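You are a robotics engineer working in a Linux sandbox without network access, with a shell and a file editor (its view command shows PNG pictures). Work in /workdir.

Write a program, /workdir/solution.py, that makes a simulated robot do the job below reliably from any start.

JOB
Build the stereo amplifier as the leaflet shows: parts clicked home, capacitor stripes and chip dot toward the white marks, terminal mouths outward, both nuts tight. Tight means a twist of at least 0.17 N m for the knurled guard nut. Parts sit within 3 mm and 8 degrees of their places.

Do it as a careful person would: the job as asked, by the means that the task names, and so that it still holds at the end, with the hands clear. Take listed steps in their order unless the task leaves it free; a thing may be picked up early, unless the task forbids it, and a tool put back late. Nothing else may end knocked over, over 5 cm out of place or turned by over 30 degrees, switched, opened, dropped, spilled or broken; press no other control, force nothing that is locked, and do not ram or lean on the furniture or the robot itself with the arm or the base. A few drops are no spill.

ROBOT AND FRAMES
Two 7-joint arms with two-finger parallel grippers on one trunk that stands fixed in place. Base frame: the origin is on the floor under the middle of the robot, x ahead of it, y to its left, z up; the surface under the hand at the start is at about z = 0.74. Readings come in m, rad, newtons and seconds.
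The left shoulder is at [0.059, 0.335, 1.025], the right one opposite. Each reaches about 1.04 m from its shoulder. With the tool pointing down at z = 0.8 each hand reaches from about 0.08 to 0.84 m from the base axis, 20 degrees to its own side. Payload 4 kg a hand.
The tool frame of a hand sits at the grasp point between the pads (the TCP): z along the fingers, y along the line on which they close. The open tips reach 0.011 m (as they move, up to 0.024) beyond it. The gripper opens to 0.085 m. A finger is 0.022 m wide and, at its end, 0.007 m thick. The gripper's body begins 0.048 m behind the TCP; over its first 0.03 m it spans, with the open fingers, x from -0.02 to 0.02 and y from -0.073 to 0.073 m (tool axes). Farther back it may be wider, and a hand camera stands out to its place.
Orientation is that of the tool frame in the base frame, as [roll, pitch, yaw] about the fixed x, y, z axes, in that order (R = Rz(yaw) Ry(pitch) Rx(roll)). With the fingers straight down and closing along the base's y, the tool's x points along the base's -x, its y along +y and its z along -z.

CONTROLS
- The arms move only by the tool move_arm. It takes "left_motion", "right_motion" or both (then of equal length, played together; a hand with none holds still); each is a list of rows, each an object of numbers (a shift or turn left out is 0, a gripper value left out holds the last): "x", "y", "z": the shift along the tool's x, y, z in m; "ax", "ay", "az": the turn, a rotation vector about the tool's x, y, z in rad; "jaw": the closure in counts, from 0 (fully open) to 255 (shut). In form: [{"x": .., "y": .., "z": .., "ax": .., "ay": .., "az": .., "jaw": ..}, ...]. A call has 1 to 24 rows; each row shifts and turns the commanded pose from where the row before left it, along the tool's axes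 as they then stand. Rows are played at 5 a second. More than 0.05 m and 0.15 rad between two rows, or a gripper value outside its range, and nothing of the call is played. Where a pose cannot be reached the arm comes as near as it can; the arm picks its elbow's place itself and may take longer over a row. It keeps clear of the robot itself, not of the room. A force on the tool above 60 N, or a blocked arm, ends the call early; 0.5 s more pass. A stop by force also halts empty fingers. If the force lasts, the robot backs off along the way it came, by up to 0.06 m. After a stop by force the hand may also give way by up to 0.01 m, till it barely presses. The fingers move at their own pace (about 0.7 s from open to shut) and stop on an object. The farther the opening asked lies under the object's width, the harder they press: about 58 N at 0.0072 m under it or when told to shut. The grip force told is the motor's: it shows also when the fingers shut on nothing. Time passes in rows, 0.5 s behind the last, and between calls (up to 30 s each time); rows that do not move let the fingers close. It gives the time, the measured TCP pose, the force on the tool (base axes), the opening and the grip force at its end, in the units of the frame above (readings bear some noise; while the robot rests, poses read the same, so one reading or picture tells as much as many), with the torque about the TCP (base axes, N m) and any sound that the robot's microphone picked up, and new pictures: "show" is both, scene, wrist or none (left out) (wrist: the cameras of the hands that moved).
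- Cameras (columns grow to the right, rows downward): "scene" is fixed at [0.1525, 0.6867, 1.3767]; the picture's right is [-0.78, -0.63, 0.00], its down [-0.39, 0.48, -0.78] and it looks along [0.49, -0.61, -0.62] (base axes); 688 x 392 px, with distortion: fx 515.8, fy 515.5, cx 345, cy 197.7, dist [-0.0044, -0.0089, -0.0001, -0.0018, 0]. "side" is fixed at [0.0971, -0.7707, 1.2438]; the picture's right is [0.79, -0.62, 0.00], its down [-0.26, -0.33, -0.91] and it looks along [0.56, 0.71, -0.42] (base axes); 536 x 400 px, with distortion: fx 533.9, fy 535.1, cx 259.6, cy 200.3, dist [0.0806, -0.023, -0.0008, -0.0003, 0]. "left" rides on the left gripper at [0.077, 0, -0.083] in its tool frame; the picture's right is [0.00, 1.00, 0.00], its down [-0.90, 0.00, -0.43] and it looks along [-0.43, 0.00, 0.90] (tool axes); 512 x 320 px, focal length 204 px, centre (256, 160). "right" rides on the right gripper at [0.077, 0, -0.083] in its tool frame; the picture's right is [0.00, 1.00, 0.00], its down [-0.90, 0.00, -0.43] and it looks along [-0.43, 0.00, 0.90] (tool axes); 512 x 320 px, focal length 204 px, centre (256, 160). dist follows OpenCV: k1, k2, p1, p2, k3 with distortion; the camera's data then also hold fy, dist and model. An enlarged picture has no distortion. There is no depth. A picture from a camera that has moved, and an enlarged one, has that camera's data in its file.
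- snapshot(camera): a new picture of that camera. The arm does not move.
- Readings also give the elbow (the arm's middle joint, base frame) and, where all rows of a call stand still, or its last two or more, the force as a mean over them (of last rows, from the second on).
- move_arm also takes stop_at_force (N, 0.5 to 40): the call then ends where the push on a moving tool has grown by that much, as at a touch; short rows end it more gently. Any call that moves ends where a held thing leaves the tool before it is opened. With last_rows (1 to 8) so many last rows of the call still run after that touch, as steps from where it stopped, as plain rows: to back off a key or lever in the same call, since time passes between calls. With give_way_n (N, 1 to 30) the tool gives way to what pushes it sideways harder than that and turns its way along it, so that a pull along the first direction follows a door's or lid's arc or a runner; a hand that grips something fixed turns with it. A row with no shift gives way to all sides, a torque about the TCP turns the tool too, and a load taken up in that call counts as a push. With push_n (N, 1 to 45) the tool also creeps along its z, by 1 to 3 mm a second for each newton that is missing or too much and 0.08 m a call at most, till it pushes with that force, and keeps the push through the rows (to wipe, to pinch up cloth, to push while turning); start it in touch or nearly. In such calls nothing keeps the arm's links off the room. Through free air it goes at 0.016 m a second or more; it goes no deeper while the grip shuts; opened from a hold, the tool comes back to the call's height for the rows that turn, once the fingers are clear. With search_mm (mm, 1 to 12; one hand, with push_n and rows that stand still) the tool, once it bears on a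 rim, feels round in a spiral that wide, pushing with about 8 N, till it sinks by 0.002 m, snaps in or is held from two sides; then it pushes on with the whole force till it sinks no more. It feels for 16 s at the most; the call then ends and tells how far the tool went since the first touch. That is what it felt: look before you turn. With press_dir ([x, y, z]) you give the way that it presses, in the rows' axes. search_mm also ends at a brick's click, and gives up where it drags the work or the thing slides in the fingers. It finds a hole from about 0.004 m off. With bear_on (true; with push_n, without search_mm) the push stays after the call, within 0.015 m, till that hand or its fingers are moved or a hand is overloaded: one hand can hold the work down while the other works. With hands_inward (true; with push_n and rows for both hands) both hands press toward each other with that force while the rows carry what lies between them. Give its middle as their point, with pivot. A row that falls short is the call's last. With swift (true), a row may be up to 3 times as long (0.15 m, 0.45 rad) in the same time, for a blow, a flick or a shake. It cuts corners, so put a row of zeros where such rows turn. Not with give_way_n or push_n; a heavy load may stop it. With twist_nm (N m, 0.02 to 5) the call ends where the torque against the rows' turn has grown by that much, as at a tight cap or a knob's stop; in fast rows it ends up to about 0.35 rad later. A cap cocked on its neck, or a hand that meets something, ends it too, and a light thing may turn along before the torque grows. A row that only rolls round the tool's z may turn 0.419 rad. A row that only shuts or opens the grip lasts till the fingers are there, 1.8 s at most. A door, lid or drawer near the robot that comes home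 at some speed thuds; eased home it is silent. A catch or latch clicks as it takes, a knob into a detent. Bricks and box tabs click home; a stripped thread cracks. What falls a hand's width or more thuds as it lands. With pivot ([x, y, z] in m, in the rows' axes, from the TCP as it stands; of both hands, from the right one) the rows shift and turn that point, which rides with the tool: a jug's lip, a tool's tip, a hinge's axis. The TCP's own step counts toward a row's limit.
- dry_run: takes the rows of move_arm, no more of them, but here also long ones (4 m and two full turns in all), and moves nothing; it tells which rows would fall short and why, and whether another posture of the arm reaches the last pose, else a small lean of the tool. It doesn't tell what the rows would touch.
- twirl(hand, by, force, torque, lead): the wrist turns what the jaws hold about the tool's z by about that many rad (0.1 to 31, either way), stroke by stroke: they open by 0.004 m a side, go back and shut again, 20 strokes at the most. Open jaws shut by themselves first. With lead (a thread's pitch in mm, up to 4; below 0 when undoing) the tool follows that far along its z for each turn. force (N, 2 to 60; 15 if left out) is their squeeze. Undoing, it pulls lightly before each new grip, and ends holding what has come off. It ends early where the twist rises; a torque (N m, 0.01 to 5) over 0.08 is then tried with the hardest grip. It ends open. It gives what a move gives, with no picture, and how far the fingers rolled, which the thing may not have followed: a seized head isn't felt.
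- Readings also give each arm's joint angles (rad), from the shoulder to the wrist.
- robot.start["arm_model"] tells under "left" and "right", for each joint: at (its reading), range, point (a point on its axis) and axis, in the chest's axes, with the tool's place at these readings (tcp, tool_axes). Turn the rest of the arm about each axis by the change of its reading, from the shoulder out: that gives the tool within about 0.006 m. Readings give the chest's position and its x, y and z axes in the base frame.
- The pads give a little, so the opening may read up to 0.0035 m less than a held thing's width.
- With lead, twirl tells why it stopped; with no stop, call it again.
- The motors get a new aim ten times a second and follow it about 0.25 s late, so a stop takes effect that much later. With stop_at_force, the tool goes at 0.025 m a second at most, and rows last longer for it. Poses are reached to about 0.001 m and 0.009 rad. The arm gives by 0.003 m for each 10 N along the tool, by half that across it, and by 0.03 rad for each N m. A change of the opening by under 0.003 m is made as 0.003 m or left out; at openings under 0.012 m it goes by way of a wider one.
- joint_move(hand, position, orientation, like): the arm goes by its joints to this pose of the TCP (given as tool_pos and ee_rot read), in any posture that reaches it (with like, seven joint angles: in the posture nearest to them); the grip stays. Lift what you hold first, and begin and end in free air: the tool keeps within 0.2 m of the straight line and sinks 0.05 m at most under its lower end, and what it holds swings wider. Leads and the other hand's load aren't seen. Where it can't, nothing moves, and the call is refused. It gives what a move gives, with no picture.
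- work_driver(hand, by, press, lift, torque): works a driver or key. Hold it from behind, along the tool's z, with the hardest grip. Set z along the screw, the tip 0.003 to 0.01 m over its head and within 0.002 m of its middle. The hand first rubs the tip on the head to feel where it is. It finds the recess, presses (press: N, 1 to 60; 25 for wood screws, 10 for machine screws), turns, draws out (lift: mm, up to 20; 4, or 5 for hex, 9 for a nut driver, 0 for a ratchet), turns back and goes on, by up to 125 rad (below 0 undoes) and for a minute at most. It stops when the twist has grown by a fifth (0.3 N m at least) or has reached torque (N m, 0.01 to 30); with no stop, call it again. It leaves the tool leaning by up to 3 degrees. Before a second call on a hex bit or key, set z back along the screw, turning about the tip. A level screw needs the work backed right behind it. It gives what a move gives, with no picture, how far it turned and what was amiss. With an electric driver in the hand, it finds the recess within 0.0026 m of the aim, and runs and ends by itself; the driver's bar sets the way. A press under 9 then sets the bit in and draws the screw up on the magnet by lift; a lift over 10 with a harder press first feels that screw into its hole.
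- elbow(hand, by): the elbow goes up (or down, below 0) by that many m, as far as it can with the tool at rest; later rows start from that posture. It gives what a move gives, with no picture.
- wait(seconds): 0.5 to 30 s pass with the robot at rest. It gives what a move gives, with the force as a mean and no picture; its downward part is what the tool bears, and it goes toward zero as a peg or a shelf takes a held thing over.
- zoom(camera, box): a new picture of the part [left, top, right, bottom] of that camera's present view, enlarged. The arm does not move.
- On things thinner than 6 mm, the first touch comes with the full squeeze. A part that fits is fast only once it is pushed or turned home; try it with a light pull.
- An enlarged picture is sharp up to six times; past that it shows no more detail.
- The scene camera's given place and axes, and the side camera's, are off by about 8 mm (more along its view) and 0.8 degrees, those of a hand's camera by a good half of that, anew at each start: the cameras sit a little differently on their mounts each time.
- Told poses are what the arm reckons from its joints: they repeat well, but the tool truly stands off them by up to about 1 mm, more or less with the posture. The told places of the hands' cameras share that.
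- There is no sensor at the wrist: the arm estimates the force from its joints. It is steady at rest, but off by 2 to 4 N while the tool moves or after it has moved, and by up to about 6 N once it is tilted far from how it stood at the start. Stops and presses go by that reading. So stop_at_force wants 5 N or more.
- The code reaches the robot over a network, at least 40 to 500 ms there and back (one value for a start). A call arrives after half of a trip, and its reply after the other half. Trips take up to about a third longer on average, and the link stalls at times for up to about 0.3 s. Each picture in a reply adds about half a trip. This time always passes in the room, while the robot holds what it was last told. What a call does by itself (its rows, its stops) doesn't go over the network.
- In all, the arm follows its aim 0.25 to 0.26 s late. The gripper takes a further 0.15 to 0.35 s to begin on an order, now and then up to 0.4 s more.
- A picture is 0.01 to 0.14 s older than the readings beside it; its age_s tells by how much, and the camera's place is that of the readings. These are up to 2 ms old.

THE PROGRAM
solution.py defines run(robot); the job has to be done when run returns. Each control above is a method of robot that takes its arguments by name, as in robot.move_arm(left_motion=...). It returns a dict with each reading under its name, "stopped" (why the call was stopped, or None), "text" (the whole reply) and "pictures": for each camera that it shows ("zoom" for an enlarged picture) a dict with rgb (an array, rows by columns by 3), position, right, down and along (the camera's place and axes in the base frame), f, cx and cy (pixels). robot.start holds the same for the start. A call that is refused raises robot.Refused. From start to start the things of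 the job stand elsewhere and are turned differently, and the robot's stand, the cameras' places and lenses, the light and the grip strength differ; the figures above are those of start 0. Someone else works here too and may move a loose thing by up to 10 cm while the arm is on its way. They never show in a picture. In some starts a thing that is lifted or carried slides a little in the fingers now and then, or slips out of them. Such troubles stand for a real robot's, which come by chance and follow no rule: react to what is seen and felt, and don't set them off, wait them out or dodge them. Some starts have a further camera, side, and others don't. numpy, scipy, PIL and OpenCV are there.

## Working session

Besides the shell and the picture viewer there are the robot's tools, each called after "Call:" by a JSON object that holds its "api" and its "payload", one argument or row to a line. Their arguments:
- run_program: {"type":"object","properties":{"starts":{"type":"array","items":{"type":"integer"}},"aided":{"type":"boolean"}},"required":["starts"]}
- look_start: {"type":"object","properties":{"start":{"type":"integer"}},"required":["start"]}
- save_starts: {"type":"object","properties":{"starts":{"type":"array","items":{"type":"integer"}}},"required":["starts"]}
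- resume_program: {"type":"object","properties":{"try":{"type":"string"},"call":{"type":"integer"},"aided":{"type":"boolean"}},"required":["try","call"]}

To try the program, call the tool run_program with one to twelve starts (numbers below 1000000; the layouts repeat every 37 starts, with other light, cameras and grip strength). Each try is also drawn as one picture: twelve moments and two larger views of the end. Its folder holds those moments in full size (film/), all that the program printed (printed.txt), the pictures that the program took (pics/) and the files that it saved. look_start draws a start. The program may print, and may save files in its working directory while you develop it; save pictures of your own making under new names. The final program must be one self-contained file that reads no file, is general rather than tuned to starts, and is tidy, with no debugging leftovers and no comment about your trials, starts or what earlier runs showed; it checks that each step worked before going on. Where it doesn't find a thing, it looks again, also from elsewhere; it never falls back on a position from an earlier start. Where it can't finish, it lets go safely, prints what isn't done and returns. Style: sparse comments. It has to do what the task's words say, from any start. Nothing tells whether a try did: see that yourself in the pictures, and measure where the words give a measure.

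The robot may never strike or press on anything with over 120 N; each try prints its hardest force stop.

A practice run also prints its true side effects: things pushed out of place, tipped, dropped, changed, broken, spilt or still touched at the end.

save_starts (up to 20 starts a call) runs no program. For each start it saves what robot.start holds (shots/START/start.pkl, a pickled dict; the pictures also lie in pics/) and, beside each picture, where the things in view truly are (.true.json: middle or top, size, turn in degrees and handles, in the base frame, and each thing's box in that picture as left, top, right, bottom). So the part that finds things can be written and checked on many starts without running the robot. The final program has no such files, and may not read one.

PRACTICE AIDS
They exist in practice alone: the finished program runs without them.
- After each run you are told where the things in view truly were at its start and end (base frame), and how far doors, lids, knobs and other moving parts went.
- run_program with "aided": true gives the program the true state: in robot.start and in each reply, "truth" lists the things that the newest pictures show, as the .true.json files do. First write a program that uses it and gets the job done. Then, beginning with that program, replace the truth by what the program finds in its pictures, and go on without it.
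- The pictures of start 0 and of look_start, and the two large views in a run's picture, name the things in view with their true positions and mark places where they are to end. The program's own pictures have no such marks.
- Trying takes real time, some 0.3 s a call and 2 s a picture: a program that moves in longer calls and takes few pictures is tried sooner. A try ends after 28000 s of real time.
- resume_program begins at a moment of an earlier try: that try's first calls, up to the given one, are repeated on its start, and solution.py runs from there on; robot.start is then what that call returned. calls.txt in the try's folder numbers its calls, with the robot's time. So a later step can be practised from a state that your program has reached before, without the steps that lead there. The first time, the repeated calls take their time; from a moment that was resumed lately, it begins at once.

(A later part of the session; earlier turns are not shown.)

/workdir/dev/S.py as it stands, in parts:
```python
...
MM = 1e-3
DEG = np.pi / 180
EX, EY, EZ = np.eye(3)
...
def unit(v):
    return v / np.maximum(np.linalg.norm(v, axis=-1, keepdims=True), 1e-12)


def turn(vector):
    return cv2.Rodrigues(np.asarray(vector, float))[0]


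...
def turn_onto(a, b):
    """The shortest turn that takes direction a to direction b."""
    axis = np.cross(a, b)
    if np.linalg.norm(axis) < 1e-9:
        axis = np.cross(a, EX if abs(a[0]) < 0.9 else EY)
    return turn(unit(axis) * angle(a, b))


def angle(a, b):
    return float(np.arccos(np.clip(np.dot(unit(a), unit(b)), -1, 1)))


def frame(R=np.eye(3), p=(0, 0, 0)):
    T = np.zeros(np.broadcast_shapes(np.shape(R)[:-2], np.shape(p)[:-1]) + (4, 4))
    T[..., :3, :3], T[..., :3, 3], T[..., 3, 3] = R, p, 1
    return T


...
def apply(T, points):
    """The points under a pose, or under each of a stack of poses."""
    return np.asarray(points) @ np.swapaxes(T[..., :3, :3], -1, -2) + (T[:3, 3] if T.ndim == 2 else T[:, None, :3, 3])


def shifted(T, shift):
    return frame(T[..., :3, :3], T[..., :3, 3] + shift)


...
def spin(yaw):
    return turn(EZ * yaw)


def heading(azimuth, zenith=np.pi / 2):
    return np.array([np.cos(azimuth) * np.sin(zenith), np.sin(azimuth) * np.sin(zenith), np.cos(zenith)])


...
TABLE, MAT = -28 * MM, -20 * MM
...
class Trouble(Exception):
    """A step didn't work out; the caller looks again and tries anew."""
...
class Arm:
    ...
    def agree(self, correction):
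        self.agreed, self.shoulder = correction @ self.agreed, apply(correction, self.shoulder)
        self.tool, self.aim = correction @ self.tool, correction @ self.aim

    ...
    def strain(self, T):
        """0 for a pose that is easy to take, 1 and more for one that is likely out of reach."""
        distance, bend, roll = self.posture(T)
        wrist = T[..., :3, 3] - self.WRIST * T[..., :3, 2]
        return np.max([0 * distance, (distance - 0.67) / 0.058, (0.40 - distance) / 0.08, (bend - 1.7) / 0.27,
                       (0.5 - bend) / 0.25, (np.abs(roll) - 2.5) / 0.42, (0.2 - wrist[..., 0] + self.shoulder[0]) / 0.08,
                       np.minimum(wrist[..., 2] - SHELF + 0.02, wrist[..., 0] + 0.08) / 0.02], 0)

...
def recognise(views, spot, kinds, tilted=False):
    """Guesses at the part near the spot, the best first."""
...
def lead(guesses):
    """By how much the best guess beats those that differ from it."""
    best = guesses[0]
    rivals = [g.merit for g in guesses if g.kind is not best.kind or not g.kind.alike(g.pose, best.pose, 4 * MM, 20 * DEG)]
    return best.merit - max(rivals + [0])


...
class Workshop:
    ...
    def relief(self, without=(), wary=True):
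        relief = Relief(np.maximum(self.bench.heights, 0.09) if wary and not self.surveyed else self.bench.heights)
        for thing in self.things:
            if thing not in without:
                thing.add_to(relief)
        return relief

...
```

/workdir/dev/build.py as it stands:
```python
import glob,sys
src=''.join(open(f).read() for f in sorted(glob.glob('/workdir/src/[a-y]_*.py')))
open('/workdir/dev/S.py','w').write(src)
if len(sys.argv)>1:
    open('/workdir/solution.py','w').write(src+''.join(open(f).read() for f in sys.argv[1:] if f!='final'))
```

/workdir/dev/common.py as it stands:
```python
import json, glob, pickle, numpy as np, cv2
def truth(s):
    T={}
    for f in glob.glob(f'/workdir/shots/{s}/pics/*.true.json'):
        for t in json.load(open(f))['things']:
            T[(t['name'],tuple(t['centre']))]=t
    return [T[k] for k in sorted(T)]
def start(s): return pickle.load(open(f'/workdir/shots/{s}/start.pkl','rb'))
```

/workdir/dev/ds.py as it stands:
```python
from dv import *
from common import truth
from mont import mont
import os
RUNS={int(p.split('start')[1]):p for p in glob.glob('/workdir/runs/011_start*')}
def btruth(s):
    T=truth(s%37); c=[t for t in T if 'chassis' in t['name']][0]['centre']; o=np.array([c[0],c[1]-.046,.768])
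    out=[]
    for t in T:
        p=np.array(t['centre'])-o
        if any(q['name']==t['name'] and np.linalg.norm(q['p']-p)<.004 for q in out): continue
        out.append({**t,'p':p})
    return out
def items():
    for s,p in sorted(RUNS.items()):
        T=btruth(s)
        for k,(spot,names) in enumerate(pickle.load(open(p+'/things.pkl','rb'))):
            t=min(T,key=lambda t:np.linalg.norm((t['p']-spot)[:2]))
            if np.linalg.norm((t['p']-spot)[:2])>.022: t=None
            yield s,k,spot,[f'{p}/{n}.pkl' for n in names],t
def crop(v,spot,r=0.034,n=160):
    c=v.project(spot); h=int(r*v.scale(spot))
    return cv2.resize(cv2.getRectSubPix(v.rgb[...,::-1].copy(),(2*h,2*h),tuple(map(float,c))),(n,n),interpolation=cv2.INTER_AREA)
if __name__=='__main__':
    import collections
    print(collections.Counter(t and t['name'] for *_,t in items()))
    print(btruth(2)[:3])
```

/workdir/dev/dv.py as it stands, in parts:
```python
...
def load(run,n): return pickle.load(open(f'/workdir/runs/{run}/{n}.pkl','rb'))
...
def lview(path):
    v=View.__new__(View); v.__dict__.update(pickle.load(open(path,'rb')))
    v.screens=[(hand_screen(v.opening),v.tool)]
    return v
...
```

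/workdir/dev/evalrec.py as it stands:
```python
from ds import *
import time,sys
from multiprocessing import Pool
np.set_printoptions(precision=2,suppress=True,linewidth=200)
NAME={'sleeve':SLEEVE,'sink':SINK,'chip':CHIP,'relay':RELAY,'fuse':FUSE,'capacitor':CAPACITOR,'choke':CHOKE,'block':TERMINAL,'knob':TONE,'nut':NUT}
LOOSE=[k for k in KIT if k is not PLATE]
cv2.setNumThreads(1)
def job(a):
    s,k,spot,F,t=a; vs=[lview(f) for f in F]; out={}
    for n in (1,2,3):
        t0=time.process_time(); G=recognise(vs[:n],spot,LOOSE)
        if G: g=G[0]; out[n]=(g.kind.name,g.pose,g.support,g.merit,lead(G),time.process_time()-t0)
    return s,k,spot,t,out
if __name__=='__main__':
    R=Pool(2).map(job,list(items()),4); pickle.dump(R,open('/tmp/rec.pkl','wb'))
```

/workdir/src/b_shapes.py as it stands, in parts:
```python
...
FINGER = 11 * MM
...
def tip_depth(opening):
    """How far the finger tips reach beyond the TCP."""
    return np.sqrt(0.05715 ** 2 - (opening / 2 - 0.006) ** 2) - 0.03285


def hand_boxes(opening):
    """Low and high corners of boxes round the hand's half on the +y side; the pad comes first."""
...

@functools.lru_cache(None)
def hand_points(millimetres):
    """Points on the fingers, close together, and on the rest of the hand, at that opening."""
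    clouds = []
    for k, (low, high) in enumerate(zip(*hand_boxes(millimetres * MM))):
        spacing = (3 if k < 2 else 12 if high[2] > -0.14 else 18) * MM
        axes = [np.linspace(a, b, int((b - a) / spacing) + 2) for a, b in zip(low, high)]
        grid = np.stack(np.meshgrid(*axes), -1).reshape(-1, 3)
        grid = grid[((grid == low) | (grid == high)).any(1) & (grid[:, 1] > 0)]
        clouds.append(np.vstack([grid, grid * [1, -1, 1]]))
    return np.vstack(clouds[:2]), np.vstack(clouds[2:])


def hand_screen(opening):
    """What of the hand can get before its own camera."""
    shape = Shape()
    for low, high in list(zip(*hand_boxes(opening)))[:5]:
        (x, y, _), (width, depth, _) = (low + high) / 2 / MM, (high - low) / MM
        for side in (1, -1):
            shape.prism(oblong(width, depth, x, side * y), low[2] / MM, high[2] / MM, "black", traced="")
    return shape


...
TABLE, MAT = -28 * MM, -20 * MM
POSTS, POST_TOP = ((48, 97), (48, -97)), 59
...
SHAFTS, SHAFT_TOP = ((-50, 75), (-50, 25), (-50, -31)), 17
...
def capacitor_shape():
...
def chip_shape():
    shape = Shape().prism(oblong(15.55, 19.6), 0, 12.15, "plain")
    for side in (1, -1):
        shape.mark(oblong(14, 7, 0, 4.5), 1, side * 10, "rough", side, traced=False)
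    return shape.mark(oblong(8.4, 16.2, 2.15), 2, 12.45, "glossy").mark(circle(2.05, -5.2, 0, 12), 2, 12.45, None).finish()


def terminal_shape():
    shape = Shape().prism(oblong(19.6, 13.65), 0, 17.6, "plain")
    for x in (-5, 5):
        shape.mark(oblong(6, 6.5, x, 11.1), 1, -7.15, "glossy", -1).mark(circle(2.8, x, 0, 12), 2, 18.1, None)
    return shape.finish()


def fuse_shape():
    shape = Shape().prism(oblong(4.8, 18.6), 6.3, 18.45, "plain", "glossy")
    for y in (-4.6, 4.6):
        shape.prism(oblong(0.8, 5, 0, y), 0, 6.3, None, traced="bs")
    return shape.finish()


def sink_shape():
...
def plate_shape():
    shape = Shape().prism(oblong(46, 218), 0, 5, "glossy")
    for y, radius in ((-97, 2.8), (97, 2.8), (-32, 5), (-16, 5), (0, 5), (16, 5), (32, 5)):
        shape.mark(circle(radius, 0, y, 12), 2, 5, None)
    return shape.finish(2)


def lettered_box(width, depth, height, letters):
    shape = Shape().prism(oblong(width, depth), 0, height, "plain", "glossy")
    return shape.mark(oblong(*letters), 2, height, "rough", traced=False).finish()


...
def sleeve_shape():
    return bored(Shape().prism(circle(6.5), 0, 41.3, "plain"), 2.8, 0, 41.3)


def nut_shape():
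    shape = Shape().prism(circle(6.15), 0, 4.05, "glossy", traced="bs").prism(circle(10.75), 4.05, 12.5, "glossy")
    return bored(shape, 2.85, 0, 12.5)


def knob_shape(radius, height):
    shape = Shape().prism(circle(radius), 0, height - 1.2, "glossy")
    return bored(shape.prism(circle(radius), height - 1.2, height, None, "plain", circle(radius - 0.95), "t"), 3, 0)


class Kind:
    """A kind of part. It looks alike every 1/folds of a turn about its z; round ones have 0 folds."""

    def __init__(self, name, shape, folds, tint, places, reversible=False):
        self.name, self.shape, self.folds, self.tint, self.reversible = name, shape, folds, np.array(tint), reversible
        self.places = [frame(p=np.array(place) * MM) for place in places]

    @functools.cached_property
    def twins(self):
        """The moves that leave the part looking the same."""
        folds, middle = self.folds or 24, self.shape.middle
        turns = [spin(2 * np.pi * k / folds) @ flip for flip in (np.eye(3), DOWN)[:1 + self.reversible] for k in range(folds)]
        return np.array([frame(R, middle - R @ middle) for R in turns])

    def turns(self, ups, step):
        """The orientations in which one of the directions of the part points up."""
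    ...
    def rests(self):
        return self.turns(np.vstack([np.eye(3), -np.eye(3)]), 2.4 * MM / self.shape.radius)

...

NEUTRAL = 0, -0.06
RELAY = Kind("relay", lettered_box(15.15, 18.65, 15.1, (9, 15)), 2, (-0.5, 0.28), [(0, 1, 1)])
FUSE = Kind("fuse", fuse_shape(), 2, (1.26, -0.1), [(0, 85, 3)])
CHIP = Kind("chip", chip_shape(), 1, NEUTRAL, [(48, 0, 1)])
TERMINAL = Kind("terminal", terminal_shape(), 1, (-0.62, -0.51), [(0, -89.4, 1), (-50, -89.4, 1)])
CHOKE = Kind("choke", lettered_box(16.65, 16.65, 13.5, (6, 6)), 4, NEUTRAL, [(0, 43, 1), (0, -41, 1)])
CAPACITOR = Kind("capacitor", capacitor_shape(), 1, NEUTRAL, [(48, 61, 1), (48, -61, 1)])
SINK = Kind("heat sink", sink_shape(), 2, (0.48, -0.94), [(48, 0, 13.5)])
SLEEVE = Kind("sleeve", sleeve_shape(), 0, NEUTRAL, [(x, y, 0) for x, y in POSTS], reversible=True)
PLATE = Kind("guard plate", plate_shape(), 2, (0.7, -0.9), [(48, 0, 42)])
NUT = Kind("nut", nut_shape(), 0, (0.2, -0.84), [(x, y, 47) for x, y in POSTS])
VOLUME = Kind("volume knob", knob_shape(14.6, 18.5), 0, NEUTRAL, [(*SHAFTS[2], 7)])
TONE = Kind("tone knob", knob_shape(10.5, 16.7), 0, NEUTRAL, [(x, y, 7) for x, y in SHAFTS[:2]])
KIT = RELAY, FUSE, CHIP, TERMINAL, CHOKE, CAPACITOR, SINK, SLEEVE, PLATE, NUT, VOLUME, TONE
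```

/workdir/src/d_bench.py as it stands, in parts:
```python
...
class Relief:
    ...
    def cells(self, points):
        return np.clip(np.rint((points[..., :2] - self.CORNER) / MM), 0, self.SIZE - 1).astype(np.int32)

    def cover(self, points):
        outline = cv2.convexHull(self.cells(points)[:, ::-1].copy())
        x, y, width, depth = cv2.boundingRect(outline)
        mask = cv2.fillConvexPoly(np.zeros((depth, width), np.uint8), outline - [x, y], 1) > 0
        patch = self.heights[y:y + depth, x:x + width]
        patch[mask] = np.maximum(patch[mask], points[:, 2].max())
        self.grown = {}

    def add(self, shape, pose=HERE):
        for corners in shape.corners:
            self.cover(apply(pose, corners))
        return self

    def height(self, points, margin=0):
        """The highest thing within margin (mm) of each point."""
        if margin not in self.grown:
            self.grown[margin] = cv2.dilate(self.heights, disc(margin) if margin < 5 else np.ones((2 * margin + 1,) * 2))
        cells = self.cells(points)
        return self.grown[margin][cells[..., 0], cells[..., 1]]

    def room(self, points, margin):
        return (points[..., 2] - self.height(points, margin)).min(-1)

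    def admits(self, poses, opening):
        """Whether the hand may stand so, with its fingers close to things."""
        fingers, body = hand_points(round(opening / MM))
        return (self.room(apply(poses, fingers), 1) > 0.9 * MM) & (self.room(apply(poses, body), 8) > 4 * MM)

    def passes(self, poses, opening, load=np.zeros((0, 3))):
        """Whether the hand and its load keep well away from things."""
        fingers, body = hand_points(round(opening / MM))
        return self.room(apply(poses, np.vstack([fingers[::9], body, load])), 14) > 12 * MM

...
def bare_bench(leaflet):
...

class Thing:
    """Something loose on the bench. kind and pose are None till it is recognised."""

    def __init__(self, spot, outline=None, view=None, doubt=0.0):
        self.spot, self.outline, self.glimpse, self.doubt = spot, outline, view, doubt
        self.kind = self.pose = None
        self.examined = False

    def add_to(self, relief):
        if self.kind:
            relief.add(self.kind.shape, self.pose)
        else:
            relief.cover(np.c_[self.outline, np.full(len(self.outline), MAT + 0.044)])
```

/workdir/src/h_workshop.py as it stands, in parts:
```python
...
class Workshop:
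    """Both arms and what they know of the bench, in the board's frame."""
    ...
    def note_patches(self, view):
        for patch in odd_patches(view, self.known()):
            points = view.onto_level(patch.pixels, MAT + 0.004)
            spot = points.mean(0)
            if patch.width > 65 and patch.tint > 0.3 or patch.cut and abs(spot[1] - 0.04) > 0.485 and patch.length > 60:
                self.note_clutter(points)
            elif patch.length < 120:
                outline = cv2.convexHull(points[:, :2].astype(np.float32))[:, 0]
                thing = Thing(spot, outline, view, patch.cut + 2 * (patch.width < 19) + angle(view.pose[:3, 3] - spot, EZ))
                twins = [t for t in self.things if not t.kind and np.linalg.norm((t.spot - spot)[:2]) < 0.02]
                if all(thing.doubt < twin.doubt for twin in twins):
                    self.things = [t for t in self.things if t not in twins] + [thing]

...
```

```bash
cd /workdir; python3 - <<'EOF'
b=open('src/b_shapes.py').read()
old=b[b.index('@functools.lru_cache(None)\ndef hand_points'):b.index('def hand_screen')]
new='''@functools.lru_cache(None)
def hand_points(millimetres):
    """Points along the fingers' edges, and over the rest of the hand, at that opening."""
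    clouds = []
    for k, (low, high) in enumerate(zip(*hand_boxes(millimetres * MM))):
        spacing = (3.2 if k < 2 else 15 if high[2] > -0.14 else 22) * MM
        axes = [np.linspace(a, b, int((b - a) / spacing) + 2) for a, b in zip(low, high)]
        grid = np.stack(np.meshgrid(*axes), -1).reshape(-1, 3)
        faces = ((grid == low) | (grid == high)).sum(1)
        grid = grid[(faces > (k < 2)) & (grid[:, 1] > 0)]
        clouds.append(np.vstack([grid, grid * [1, -1, 1]]))
    return np.vstack(clouds[:2]), np.vstack(clouds[2:])


'''
b=b.replace(old,new)
old=b[b.index('NEUTRAL = 0'):]
new='''NEUTRAL = 0, -0.06
UPRIGHT, SIDES = [EZ], [EX, EY, -EX, -EY]
FACES = [*UPRIGHT, *SIDES, -EZ]
RELAY = Kind("relay", lettered_box(15.15, 18.65, 15.1, (9, 15)), 2, (-0.5, 0.28), [(0, 1, 1)], box_sides(15.5, 19, 0, 15.5))
FUSE = Kind("fuse", fuse_shape(), 2, (1.26, -0.1), [(0, 85, 3)], box_sides(5, 19, 6.3, 18.5)[:2], [EX])
CHIP = Kind("chip", chip_shape(), 1, NEUTRAL, [(48, 0, 1)], box_sides(16, 20, 0, 12.3))
TERMINAL = Kind("terminal", terminal_shape(), 1, (-0.62, -0.51), [(0, -89.4, 1), (-50, -89.4, 1)], box_sides(20, 14, 0, 18))
CHOKE = Kind("choke", lettered_box(16.65, 16.65, 13.5, (6, 6)), 4, NEUTRAL, [(0, 43, 1), (0, -41, 1)], box_sides(17, 17, 0, 14)[1:])
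CAPACITOR = Kind("capacitor", capacitor_shape(), 1, NEUTRAL, [(48, 61, 1), (48, -61, 1)],
                 [barrel_side(22, 8, 33.4, axis, floor=4.5) for axis in (0, 1)], UPRIGHT + SIDES)
SINK = Kind("heat sink", sink_shape(), 2, (0.48, -0.94), [(48, 0, 13.5)],
            [Side(0, (30, 32), 0, 22), Side(1, (30, 32), 5, 22, floor=5.5)], UPRIGHT + [EX], lean=30)
SLEEVE = Kind("sleeve", sleeve_shape(), 0, NEUTRAL, [(x, y, 0) for x, y in POSTS], [barrel_side(13, 0, 41.3)], [EZ, EY],
              lean=40, reversible=True)
PLATE = Kind("guard plate", plate_shape(), 2, (0.7, -0.9), [(48, 0, 42)], [Side(0, (46, 150), 0, 5)], [], lean=30)
NUT = Kind("nut", nut_shape(), 0, (0.2, -0.84), [(x, y, 47) for x, y in POSTS], [barrel_side(22, 4, 12.5)], [EZ, EY], lean=0)
VOLUME = Kind("volume knob", knob_shape(14.6, 18.5), 0, NEUTRAL, [(*SHAFTS[2], 7)], [barrel_side(29.6, 0, 17)], [EZ, EY], lean=20)
TONE = Kind("tone knob", knob_shape(10.5, 16.7), 0, NEUTRAL, [(x, y, 7) for x, y in SHAFTS[:2]], [barrel_side(21, 0, 15.5)],
            [EZ, EY], lean=20)
KIT = RELAY, FUSE, CHIP, TERMINAL, CHOKE, CAPACITOR, SINK, SLEEVE, PLATE, NUT, VOLUME, TONE
'''
b=b.replace(old,new)
b=b.replace('''class Kind:
    """A kind of part. It looks alike every 1/folds of a turn about its z; round ones have 0 folds."""

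    def __init__(self, name, shape, folds, tint, places, reversible=False):
        self.name, self.shape, self.folds, self.tint, self.reversible = name, shape, folds, np.array(tint), reversible
        self.places = [frame(p=np.array(place) * MM) for place in places]
''','''# Two faces of a block on which the pads can close along an axis; the pads stay above the floor.
Side = namedtuple("Side", "axis section bottom top floor", defaults=[-np.inf])


def box_sides(width, depth, bottom, top):
    return [Side(axis, (width, depth), bottom, top) for axis in range(3)]


def barrel_side(diameter, bottom, top, axis=0, floor=-np.inf):
    return Side(axis, np.roll([diameter, 3], axis), bottom, top, floor)


class Kind:
    """A kind of part.

    It looks alike every 1/folds of a turn about its z; round ones have 0 folds. It may be put down with one of
    the ups pointing up, and put in its place by a hand that leans by so many degrees.
    """

    def __init__(self, name, shape, folds, tint, places, sides, ups=None, lean=60, reversible=False):
        self.name, self.shape, self.folds, self.tint, self.reversible = name, shape, folds, np.array(tint), reversible
        self.places = [frame(p=np.array(place) * MM) for place in places]
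        self.sides, self.ups, self.lean = sides, FACES if ups is None else ups, lean * DEG
''').replace("self.turns(np.vstack([np.eye(3), -np.eye(3)]), 2.4","self.turns(FACES, 2.4")
open('src/b_shapes.py','w').write(b)

d=open('src/d_bench.py').read()
d=d.replace('''    def admits(self, poses, opening):
        """Whether the hand may stand so, with its fingers close to things."""
        fingers, body = hand_points(round(opening / MM))
        return (self.room(apply(poses, fingers), 1) > 0.9 * MM) & (self.room(apply(poses, body), 8) > 4 * MM)
''','''    def admits(self, R, spots, opening):
        """At which of the spots the hand may stand, so turned, with its fingers close to things."""
        fingers, body = (points @ R.T for points in hand_points(round(opening / MM)))
        free = np.ones(len(spots), bool)
        for points, margin, room in ((fingers[np.argsort(fingers[:, 2])[:8]], 1, 1.1), (fingers, 1, 1.1), (body, 9, 4)):
            if free.any():
                points = points[points[:, 2] + spots[free, 2].min() < self.highest(spots[0], points) + room * MM]
                free[free] = self.room(spots[free, None] + points, margin) > room * MM
        return free

    def highest(self, spot, points):
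        (x0, y0), (x1, y1) = self.cells(spot + np.array([points.min(0) - 0.06, points.max(0) + 0.06]))
        return self.heights[x0:x1 + 1:2, y0:y1 + 1:2].max()
''').replace('''self.height(points, margin)).min(-1)''','''self.height(points, margin)).min(-1, initial=1)''').replace("fingers[::9]","fingers[::3]")
open('src/d_bench.py','w').write(d)
EOF
cat > src/i_grasps.py <<'EOF'


# ---------------------------------------------------------------- how to hold a part

SLACK = 7 * MM
Grasps = namedtuple("Grasps", "turns widths spots costs")
Move = namedtuple("Move", "cost arm grasp hold width start end")


@functools.lru_cache(None)
def grasps_of(kind):
    """Ways to hold a kind: the tool's turns in the part's frame, and for each some places of the TCP with their costs."""
    rows = []
    for side, tilt in itertools.product(kind.sides, np.arange(0, 360, 10) * DEG):
        size, closing = np.r_[side.section, side.top - side.bottom], np.eye(3)[side.axis]
        middle = EZ * (side.top + side.bottom) / 2
        patch = np.stack(np.meshgrid(*(np.linspace(-s, s, int(s / 0.4) + 1) for s in size * (1 - closing) / 2)), -1).reshape(-1, 3)
        ahead = turn(closing * tilt) @ (EX if side.axis == 2 else -EZ)
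        across = np.cross(closing, ahead)
        x, z = patch @ across, patch @ ahead
        steps = np.arange(-8, 9) * max(1.5, np.ptp(x) / 16) if kind.folds or abs(ahead[2]) < 0.999 else np.zeros(17)
        offset, depth = (a.ravel() for a in np.meshgrid(steps, z.min() + np.arange(3, 24) * (1 if np.ptp(z) > 14 else 0.7)))
        inset = np.minimum(FINGER / MM - np.abs(x - offset[:, None]), depth[:, None] - z)
        touch = np.clip(inset, 0, 1)
        touch /= touch.sum(1, keepdims=True) + 1e-9
        spread = np.sqrt(np.maximum(touch @ (x * x + z * z) - (touch @ x) ** 2 - (touch @ z) ** 2, 1e-3))
        tips = middle + offset[:, None] * across + depth[:, None] * ahead
        costs = (7 / spread + 5 / inset.max(1).clip(0.01, 8) + 0.04 * np.abs(touch @ x - offset) + 0.03 * np.abs(touch @ x)
                 + 0.05 * np.maximum(depth - z.min() - 14, 0))
        lowest = tips[:, 2] - FINGER / MM * abs(across[2]) - 38 * max(ahead[2], 0)
        costs[(costs > 7) | (lowest < side.floor) | (depth - (kind.shape.hull / MM - middle).dot(ahead).min() > 36)] = np.inf
        width = size[side.axis] * MM
        for sense in (1, -1):
            rows.append((np.c_[sense * across, sense * closing, ahead], width, tips * MM - ahead * tip_depth(width), costs))
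    return Grasps(*(np.array(column) for column in zip(*rows)))


class Stand:
    """What it costs each arm to use each grasp on a part that stands in one of some poses."""

    def __init__(self, arms, kind, poses, relief, lean=65 * DEG, lean_cost=1.0):
        grasps = self.grasps = grasps_of(kind)
        self.arms, self.poses = arms, poses
        self.costs = np.full((len(arms), *grasps.costs.shape), np.inf, np.float32)
        self.choice = np.zeros(self.costs.shape, np.uint8)
        for k, pose in enumerate(poses):
            tools = pose @ frame(grasps.turns, grasps.spots.mean(1))
            leans, skews = np.arccos(-tools[:, 2, 2].clip(-1, 1)), np.abs(tools[:, 2, 1])
            strains = np.array([np.maximum(arm.strain(tools), arm.strain(shifted(tools, EZ * 0.05))) for arm in arms])
            efforts = 5 * np.maximum(strains - 0.3, 0) ** 2 + 0.3 * strains + lean_cost * leans ** 2 + 2 * skews
            efforts[(strains > 0.92) | (leans > lean + 0.01) | (skews > 0.6)] = np.inf
            for g in np.flatnonzero(np.isfinite(efforts).any(0)):
                worth = np.isfinite(grasps.costs[g]) & (efforts[:, g, None] < self.costs[:, g]).any(0)
                worth[worth] = relief.admits(tools[g, :3, :3], apply(pose, grasps.spots[g, worth]), grasps.widths[g] + SLACK)
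                better = worth & (efforts[:, g, None] < self.costs[:, g])
                self.costs[:, g] = np.where(better, efforts[:, g, None], self.costs[:, g])
                self.choice[:, g][better] = k
        self.usable = np.isfinite(self.costs).any((0, 2))

    def move_to(self, other):
        """The best way to take the part from here to there."""
        shared = np.flatnonzero(self.usable & other.usable)
        if not len(shared):
            return Move(np.inf, *[None] * 6)
        costs = self.costs[:, shared] + other.costs[:, shared] + self.grasps.costs[shared]
        a, g, m = np.unravel_index(costs.argmin(), costs.shape)
        cost, g = costs[a, g, m], shared[g]
        return Move(cost, self.arms[a], (a, g), frame(self.grasps.turns[g], self.grasps.spots[g, m]), self.grasps.widths[g],
                    self.poses[self.choice[a, g, m]], other.poses[other.choice[a, g, m]])


def views_of(kind, pose):
    """The poses that tell the same of a part; a round one is first spun till its x is level."""
    if not kind.folds:
        pose = pose @ frame(spin(np.arctan2(-pose[2, 0], pose[2, 1])))
        return pose @ kind.twins[::2 if abs(pose[2, 2]) > 0.8 else 12]
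    return pose @ kind.twins


def resting(kind, R, spot):
    return frame(R, spot - [*(R @ kind.shape.middle)[:2], (kind.shape.hull @ R[2]).min()])


def free_spots(arms, relief, near):
    """Level places with room round them to put a part down on, the best first."""
    x, y = np.meshgrid(np.arange(-0.26, 0.13, 0.01), np.arange(-0.42, 0.45, 0.01), indexing="ij")
    spots = np.stack([x, y, 0 * x], -1).reshape(-1, 3)
    spots[:, 2] = relief.height(spots)
    ring = heading(np.arange(16) * np.pi / 8, np.full(16, np.pi / 2)).T
    level = (np.abs(relief.height(spots[:, None] + 0.035 * ring) - spots[:, 2:]).max(1) < MM) & (spots[:, 2] < MAT + MM)
    spots = spots[level & (relief.height(spots, 30) < spots[:, 2] + MM)]
    crowding = sum(np.mean(relief.height(spots[:, None] + r * ring, 14) > spots[:, 2:] + 0.01, 1) for r in (0.05, 0.075, 0.1))
    spans = np.array([np.abs(np.linalg.norm((spots - arm.shoulder)[:, :2], axis=1) - 0.53) for arm in arms])
    costs = 1.5 * crowding + 8 * spans.min(0) + 5 * spans.max(0) + np.linalg.norm(spots - near, axis=1)
    while np.isfinite(costs).any():
        spot = spots[costs.argmin()]
        costs[np.linalg.norm(spots - spot, axis=1) < 0.09] = np.inf
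        yield spot


def plan(arms, kind, pose, place, relief, failed=()):
    """The next move toward the place, and whether it ends there or on the bench, for a new grasp."""
    detour = 3.5
    here = Stand(arms, kind, views_of(kind, pose), relief)
    there = Stand(arms, kind, views_of(kind, place), relief, kind.lean, 3.0)
    for grasp in failed:
        here.costs[grasp] += 3
    direct = here.move_to(there)
    best, total = direct, direct.cost
    rests = kind.turns(kind.ups, 30 * DEG)
    for k, spot in enumerate(free_spots(arms, relief, pose[:3, 3]) if rests else ()):
        if total < 2 * grasps_of(kind).costs.min() + detour + 2 + 6 * k or k > 5:
            break
        stages = [Stand(arms, kind, views_of(kind, resting(kind, R, spot)), relief) for R in rests]
        onward = np.array([stage.move_to(there).cost for stage in stages])
        moves = [here.move_to(stage) for stage in stages]
        for stage, move, rest in zip(stages, moves, onward):
            if np.isfinite(move.cost) and not np.isfinite(rest):
                rest = detour + min([stage.move_to(stages[j]).cost + onward[j] for j in np.argsort(onward)[:12]])
            if move.cost + detour + rest < total:
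                best, total = move, move.cost + detour + rest
    if not np.isfinite(total):
        raise Trouble(f"no way to take the {kind.name} to its place")
    return best, best is direct
EOF
cd dev; python3 build.py; cat > mkposes.py <<'EOF'
from evalrec import *
def job(a):
    s,k,spot,F,t=a; vs=[lview(f) for f in F]
    G=recognise(vs,spot,LOOSE)
    if t and (not G or G[0].support<.68 or G[0].merit<33): G=sorted(G+recognise(vs,spot,[NAME[t['name'].split()[-1]]],True),key=lambda g:-g.merit)
    return (s,k,G[0].kind.name,G[0].pose,G[0].support,G[0].merit,lead(G)) if G else None
if __name__=='__main__':
    R=[r for r in Pool(2).map(job,list(items()),4) if r]; pickle.dump(R,open('/workdir/dev/poses.pkl','wb'))
    import collections
    for s in RUNS:
        L=[]
        for r in sorted([r for r in R if r[0]==s and r[4]>.64 and r[5]>24],key=lambda r:-r[5]):
            if all(np.linalg.norm(r[3][:3,3]-q[3][:3,3])>.01 for q in L): L.append(r)
        c=collections.Counter(r[2] for r in L); print(s,{k.name:c[k.name] for k in LOOSE if c[k.name]!=len(k.places)},'min m %.0f l %.0f s %.2f'%(min(r[5] for r in L),min(r[6] for r in L),min(r[4] for r in L)),'best false m %.0f'%max(r[5] for r in R if r[0]==s and not(r[4]>.64 and r[5]>24)))
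EOF
export OMP_NUM_THREADS=1 OPENBLAS_NUM_THREADS=1; time python3 mkposes.py
```

```text
25 {} min m 41 l 24 s 0.76 best false m 55
21 {} min m 37 l 24 s 0.73 best false m -2
6 {} min m 36 l 28 s 0.74 best false m 18
26 {} min m 39 l 35 s 0.76 best false m -1
14 {} min m 32 l 19 s 0.72 best false m 24
27 {'sleeve': 1} min m 36 l 34 s 0.76 best false m 5
5 {} min m 34 l 26 s 0.72 best false m -7
4 {} min m 36 l 23 s 0.70 best false m 3
10 {} min m 37 l 24 s 0.77 best false m 15
34 {} min m 37 l 29 s 0.79 best false m 46
2 {} min m 34 l 20 s 0.70 best false m 22
9 {'sleeve': 1} min m 39 l 30 s 0.76 best false m 18
real	2m56.769s
user	4m58.795s
sys	0m2.058s
```

```bash
cd /workdir; python3 - <<'EOF'
d=open('src/d_bench.py').read()
d=d[:d.index('class Thing')]+'''def grounded(kind, pose):
    """A measured pose, made level where it nearly is, and by how much it then floats over the table or the mat."""
    up = max(FACES, key=lambda face: face @ pose[2, :3])
    if not kind.folds and abs(pose[2, 2]) < 0.5:
        up = unit(pose[2, :3] * [1, 1, 0])
    if angle(up, pose[2, :3]) < 3.5 * DEG:
        R = turn_onto(pose[:3, :3] @ up, EZ) @ pose[:3, :3]
        pose = frame(R, apply(pose, kind.shape.middle) - R @ kind.shape.middle)
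    lowest = apply(pose, kind.shape.hull)[:, 2].min()
    float_by = min((lowest - level - 0.15 * MM for level in (TABLE, MAT)), key=abs)
    return pose, float_by * (abs(float_by) < 3.5 * MM)


class Thing:
    """Something on the bench. kind and pose are None till it is recognised; place is set once it is built in."""

    def __init__(self, spot, outline=None, doubt=0.0):
        self.spot, self.outline, self.doubt = spot, outline, doubt
        self.kind = self.pose = self.place = None
        self.error, self.failed = 0.0, []

    def see(self, kind, pose):
        self.kind, (self.pose, self.error) = kind, grounded(kind, pose)
        self.spot = apply(self.pose, kind.shape.middle)
        return self

    @property
    def true_pose(self):
        """The pose without the error that the arm makes in the height of the bench."""
        return shifted(self.pose, -EZ * self.error)

    def add_to(self, relief):
        if self.kind:
            relief.add(self.kind.shape, self.true_pose)
        else:
            relief.cover(np.c_[self.outline, np.full(len(self.outline), MAT + 0.044)])
'''
open('src/d_bench.py','w').write(d)
h=open('src/h_workshop.py').read().replace("Thing(spot, outline, view, patch","Thing(spot, outline, patch")
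open('src/h_workshop.py','w').write(h)
EOF
cd dev; python3 build.py; cat > evalplan.py <<'EOF'
from evalrec import *
from common import start
KN={k.name:k for k in KIT}
def scene(s):
    class Rb: pass
    rb=Rb(); rb.start=start(s); w=Workshop(rb); leaf,ag=pickle.load(open(RUNS[s]+'/frames.pkl','rb'))
    for a,g in zip(w.arms,ag): a.agree(g)
    w.leaflet=leaf; w.bench=bare_bench(leaf); w.surveyed=True
    for r in sorted([r for r in pickle.load(open('poses.pkl','rb')) if r[0]==s and r[4]>.64 and r[5]>24],key=lambda r:-r[5]):
        if all(np.linalg.norm(r[3][:3,3]-q.pose[:3,3])>.01 for q in w.things): w.things.append(Thing(None).see(KN[r[2]],r[3]))
    t=Thing(None).see(PLATE,frame(p=[.1354,.046,-.0075])); w.things.append(t)
    return w
def job(s):
    w=scene(s); out=[]; t0=time.process_time()
    for kind in KIT:
        for place in kind.places:
            c=[t for t in w.things if t.kind is kind and t.place is None]
            if not c: continue
            t=c[0]; txt=kind.name[:4]
            for n in range(4):
                try: m,last=plan(w.arms,kind,t.true_pose,place,w.relief([t]))
                except Trouble: txt+=' FAIL'; last=True; break
                a,b=m.start@m.hold,m.end@m.hold
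                sg=lambda T:np.sign(T[2,0])*angle(T[:3,2],-EZ)/DEG
                txt+=' %s%.0f>%.0f(%.1f)'%(m.arm.hand[0].upper(),sg(a),sg(b),m.cost)
                t.see(kind,m.end)
                if last: break
            t.place=place; t.pose=place; t.error=0; out.append(txt)
    return f'{s} [{time.process_time()-t0:.0f}s] '+' | '.join(out)
if __name__=='__main__':
    for r in Pool(2).map(job,[int(a) for a in sys.argv[1:]] or sorted(RUNS),1): print(r)
EOF
export OMP_NUM_THREADS=1 OPENBLAS_NUM_THREADS=1; time python3 evalplan.py 2 4
```

```text
2 [22s] rela L-0>0(1.8) | fuse FAIL | chip R0>0(1.9) | term R10>10(1.9) R50>-40(5.0) | term R-0>-0(1.6) R60>-30(4.5) | chok L0>0(2.1) | chok L50>-40(7.3) | capa L-30>60(3.1) R0>0(2.1) | capa L-30>60(3.1) R0>0(2.1) | heat L-10>-10(1.9) | slee R0>0(2.3) | slee R0>0(2.3) | guar R10>10(2.5) | nut R0>0(3.1) | nut R0>0(3.0) | volu R-0>0(2.2) | tone R0>0(2.3) | tone R0>0(2.3)
4 [23s] rela L-20>-20(2.5) | fuse FAIL | chip L-30>-30(5.3) | term R10>10(1.9) R50>-40(5.0) | term R-13>-20(2.4) R60>-30(4.5) | chok L-0>0(2.1) | chok L10>10(2.6) | capa L-30>60(3.5) R-10>-10(2.3) | capa L-30>60(3.1) R0>0(2.1) | heat R0>0(1.6) | slee R10>10(2.4) | slee R0>0(2.2) | guar R30>30(6.8) | nut R0>0(5.0) | nut R-30>60(6.6) R0>0(3.0) | volu R0>0(2.2) | tone R10>10(2.6) | tone R0>0(2.3)
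real	0m28.614s
user	0m45.095s
sys	0m0.609s
```

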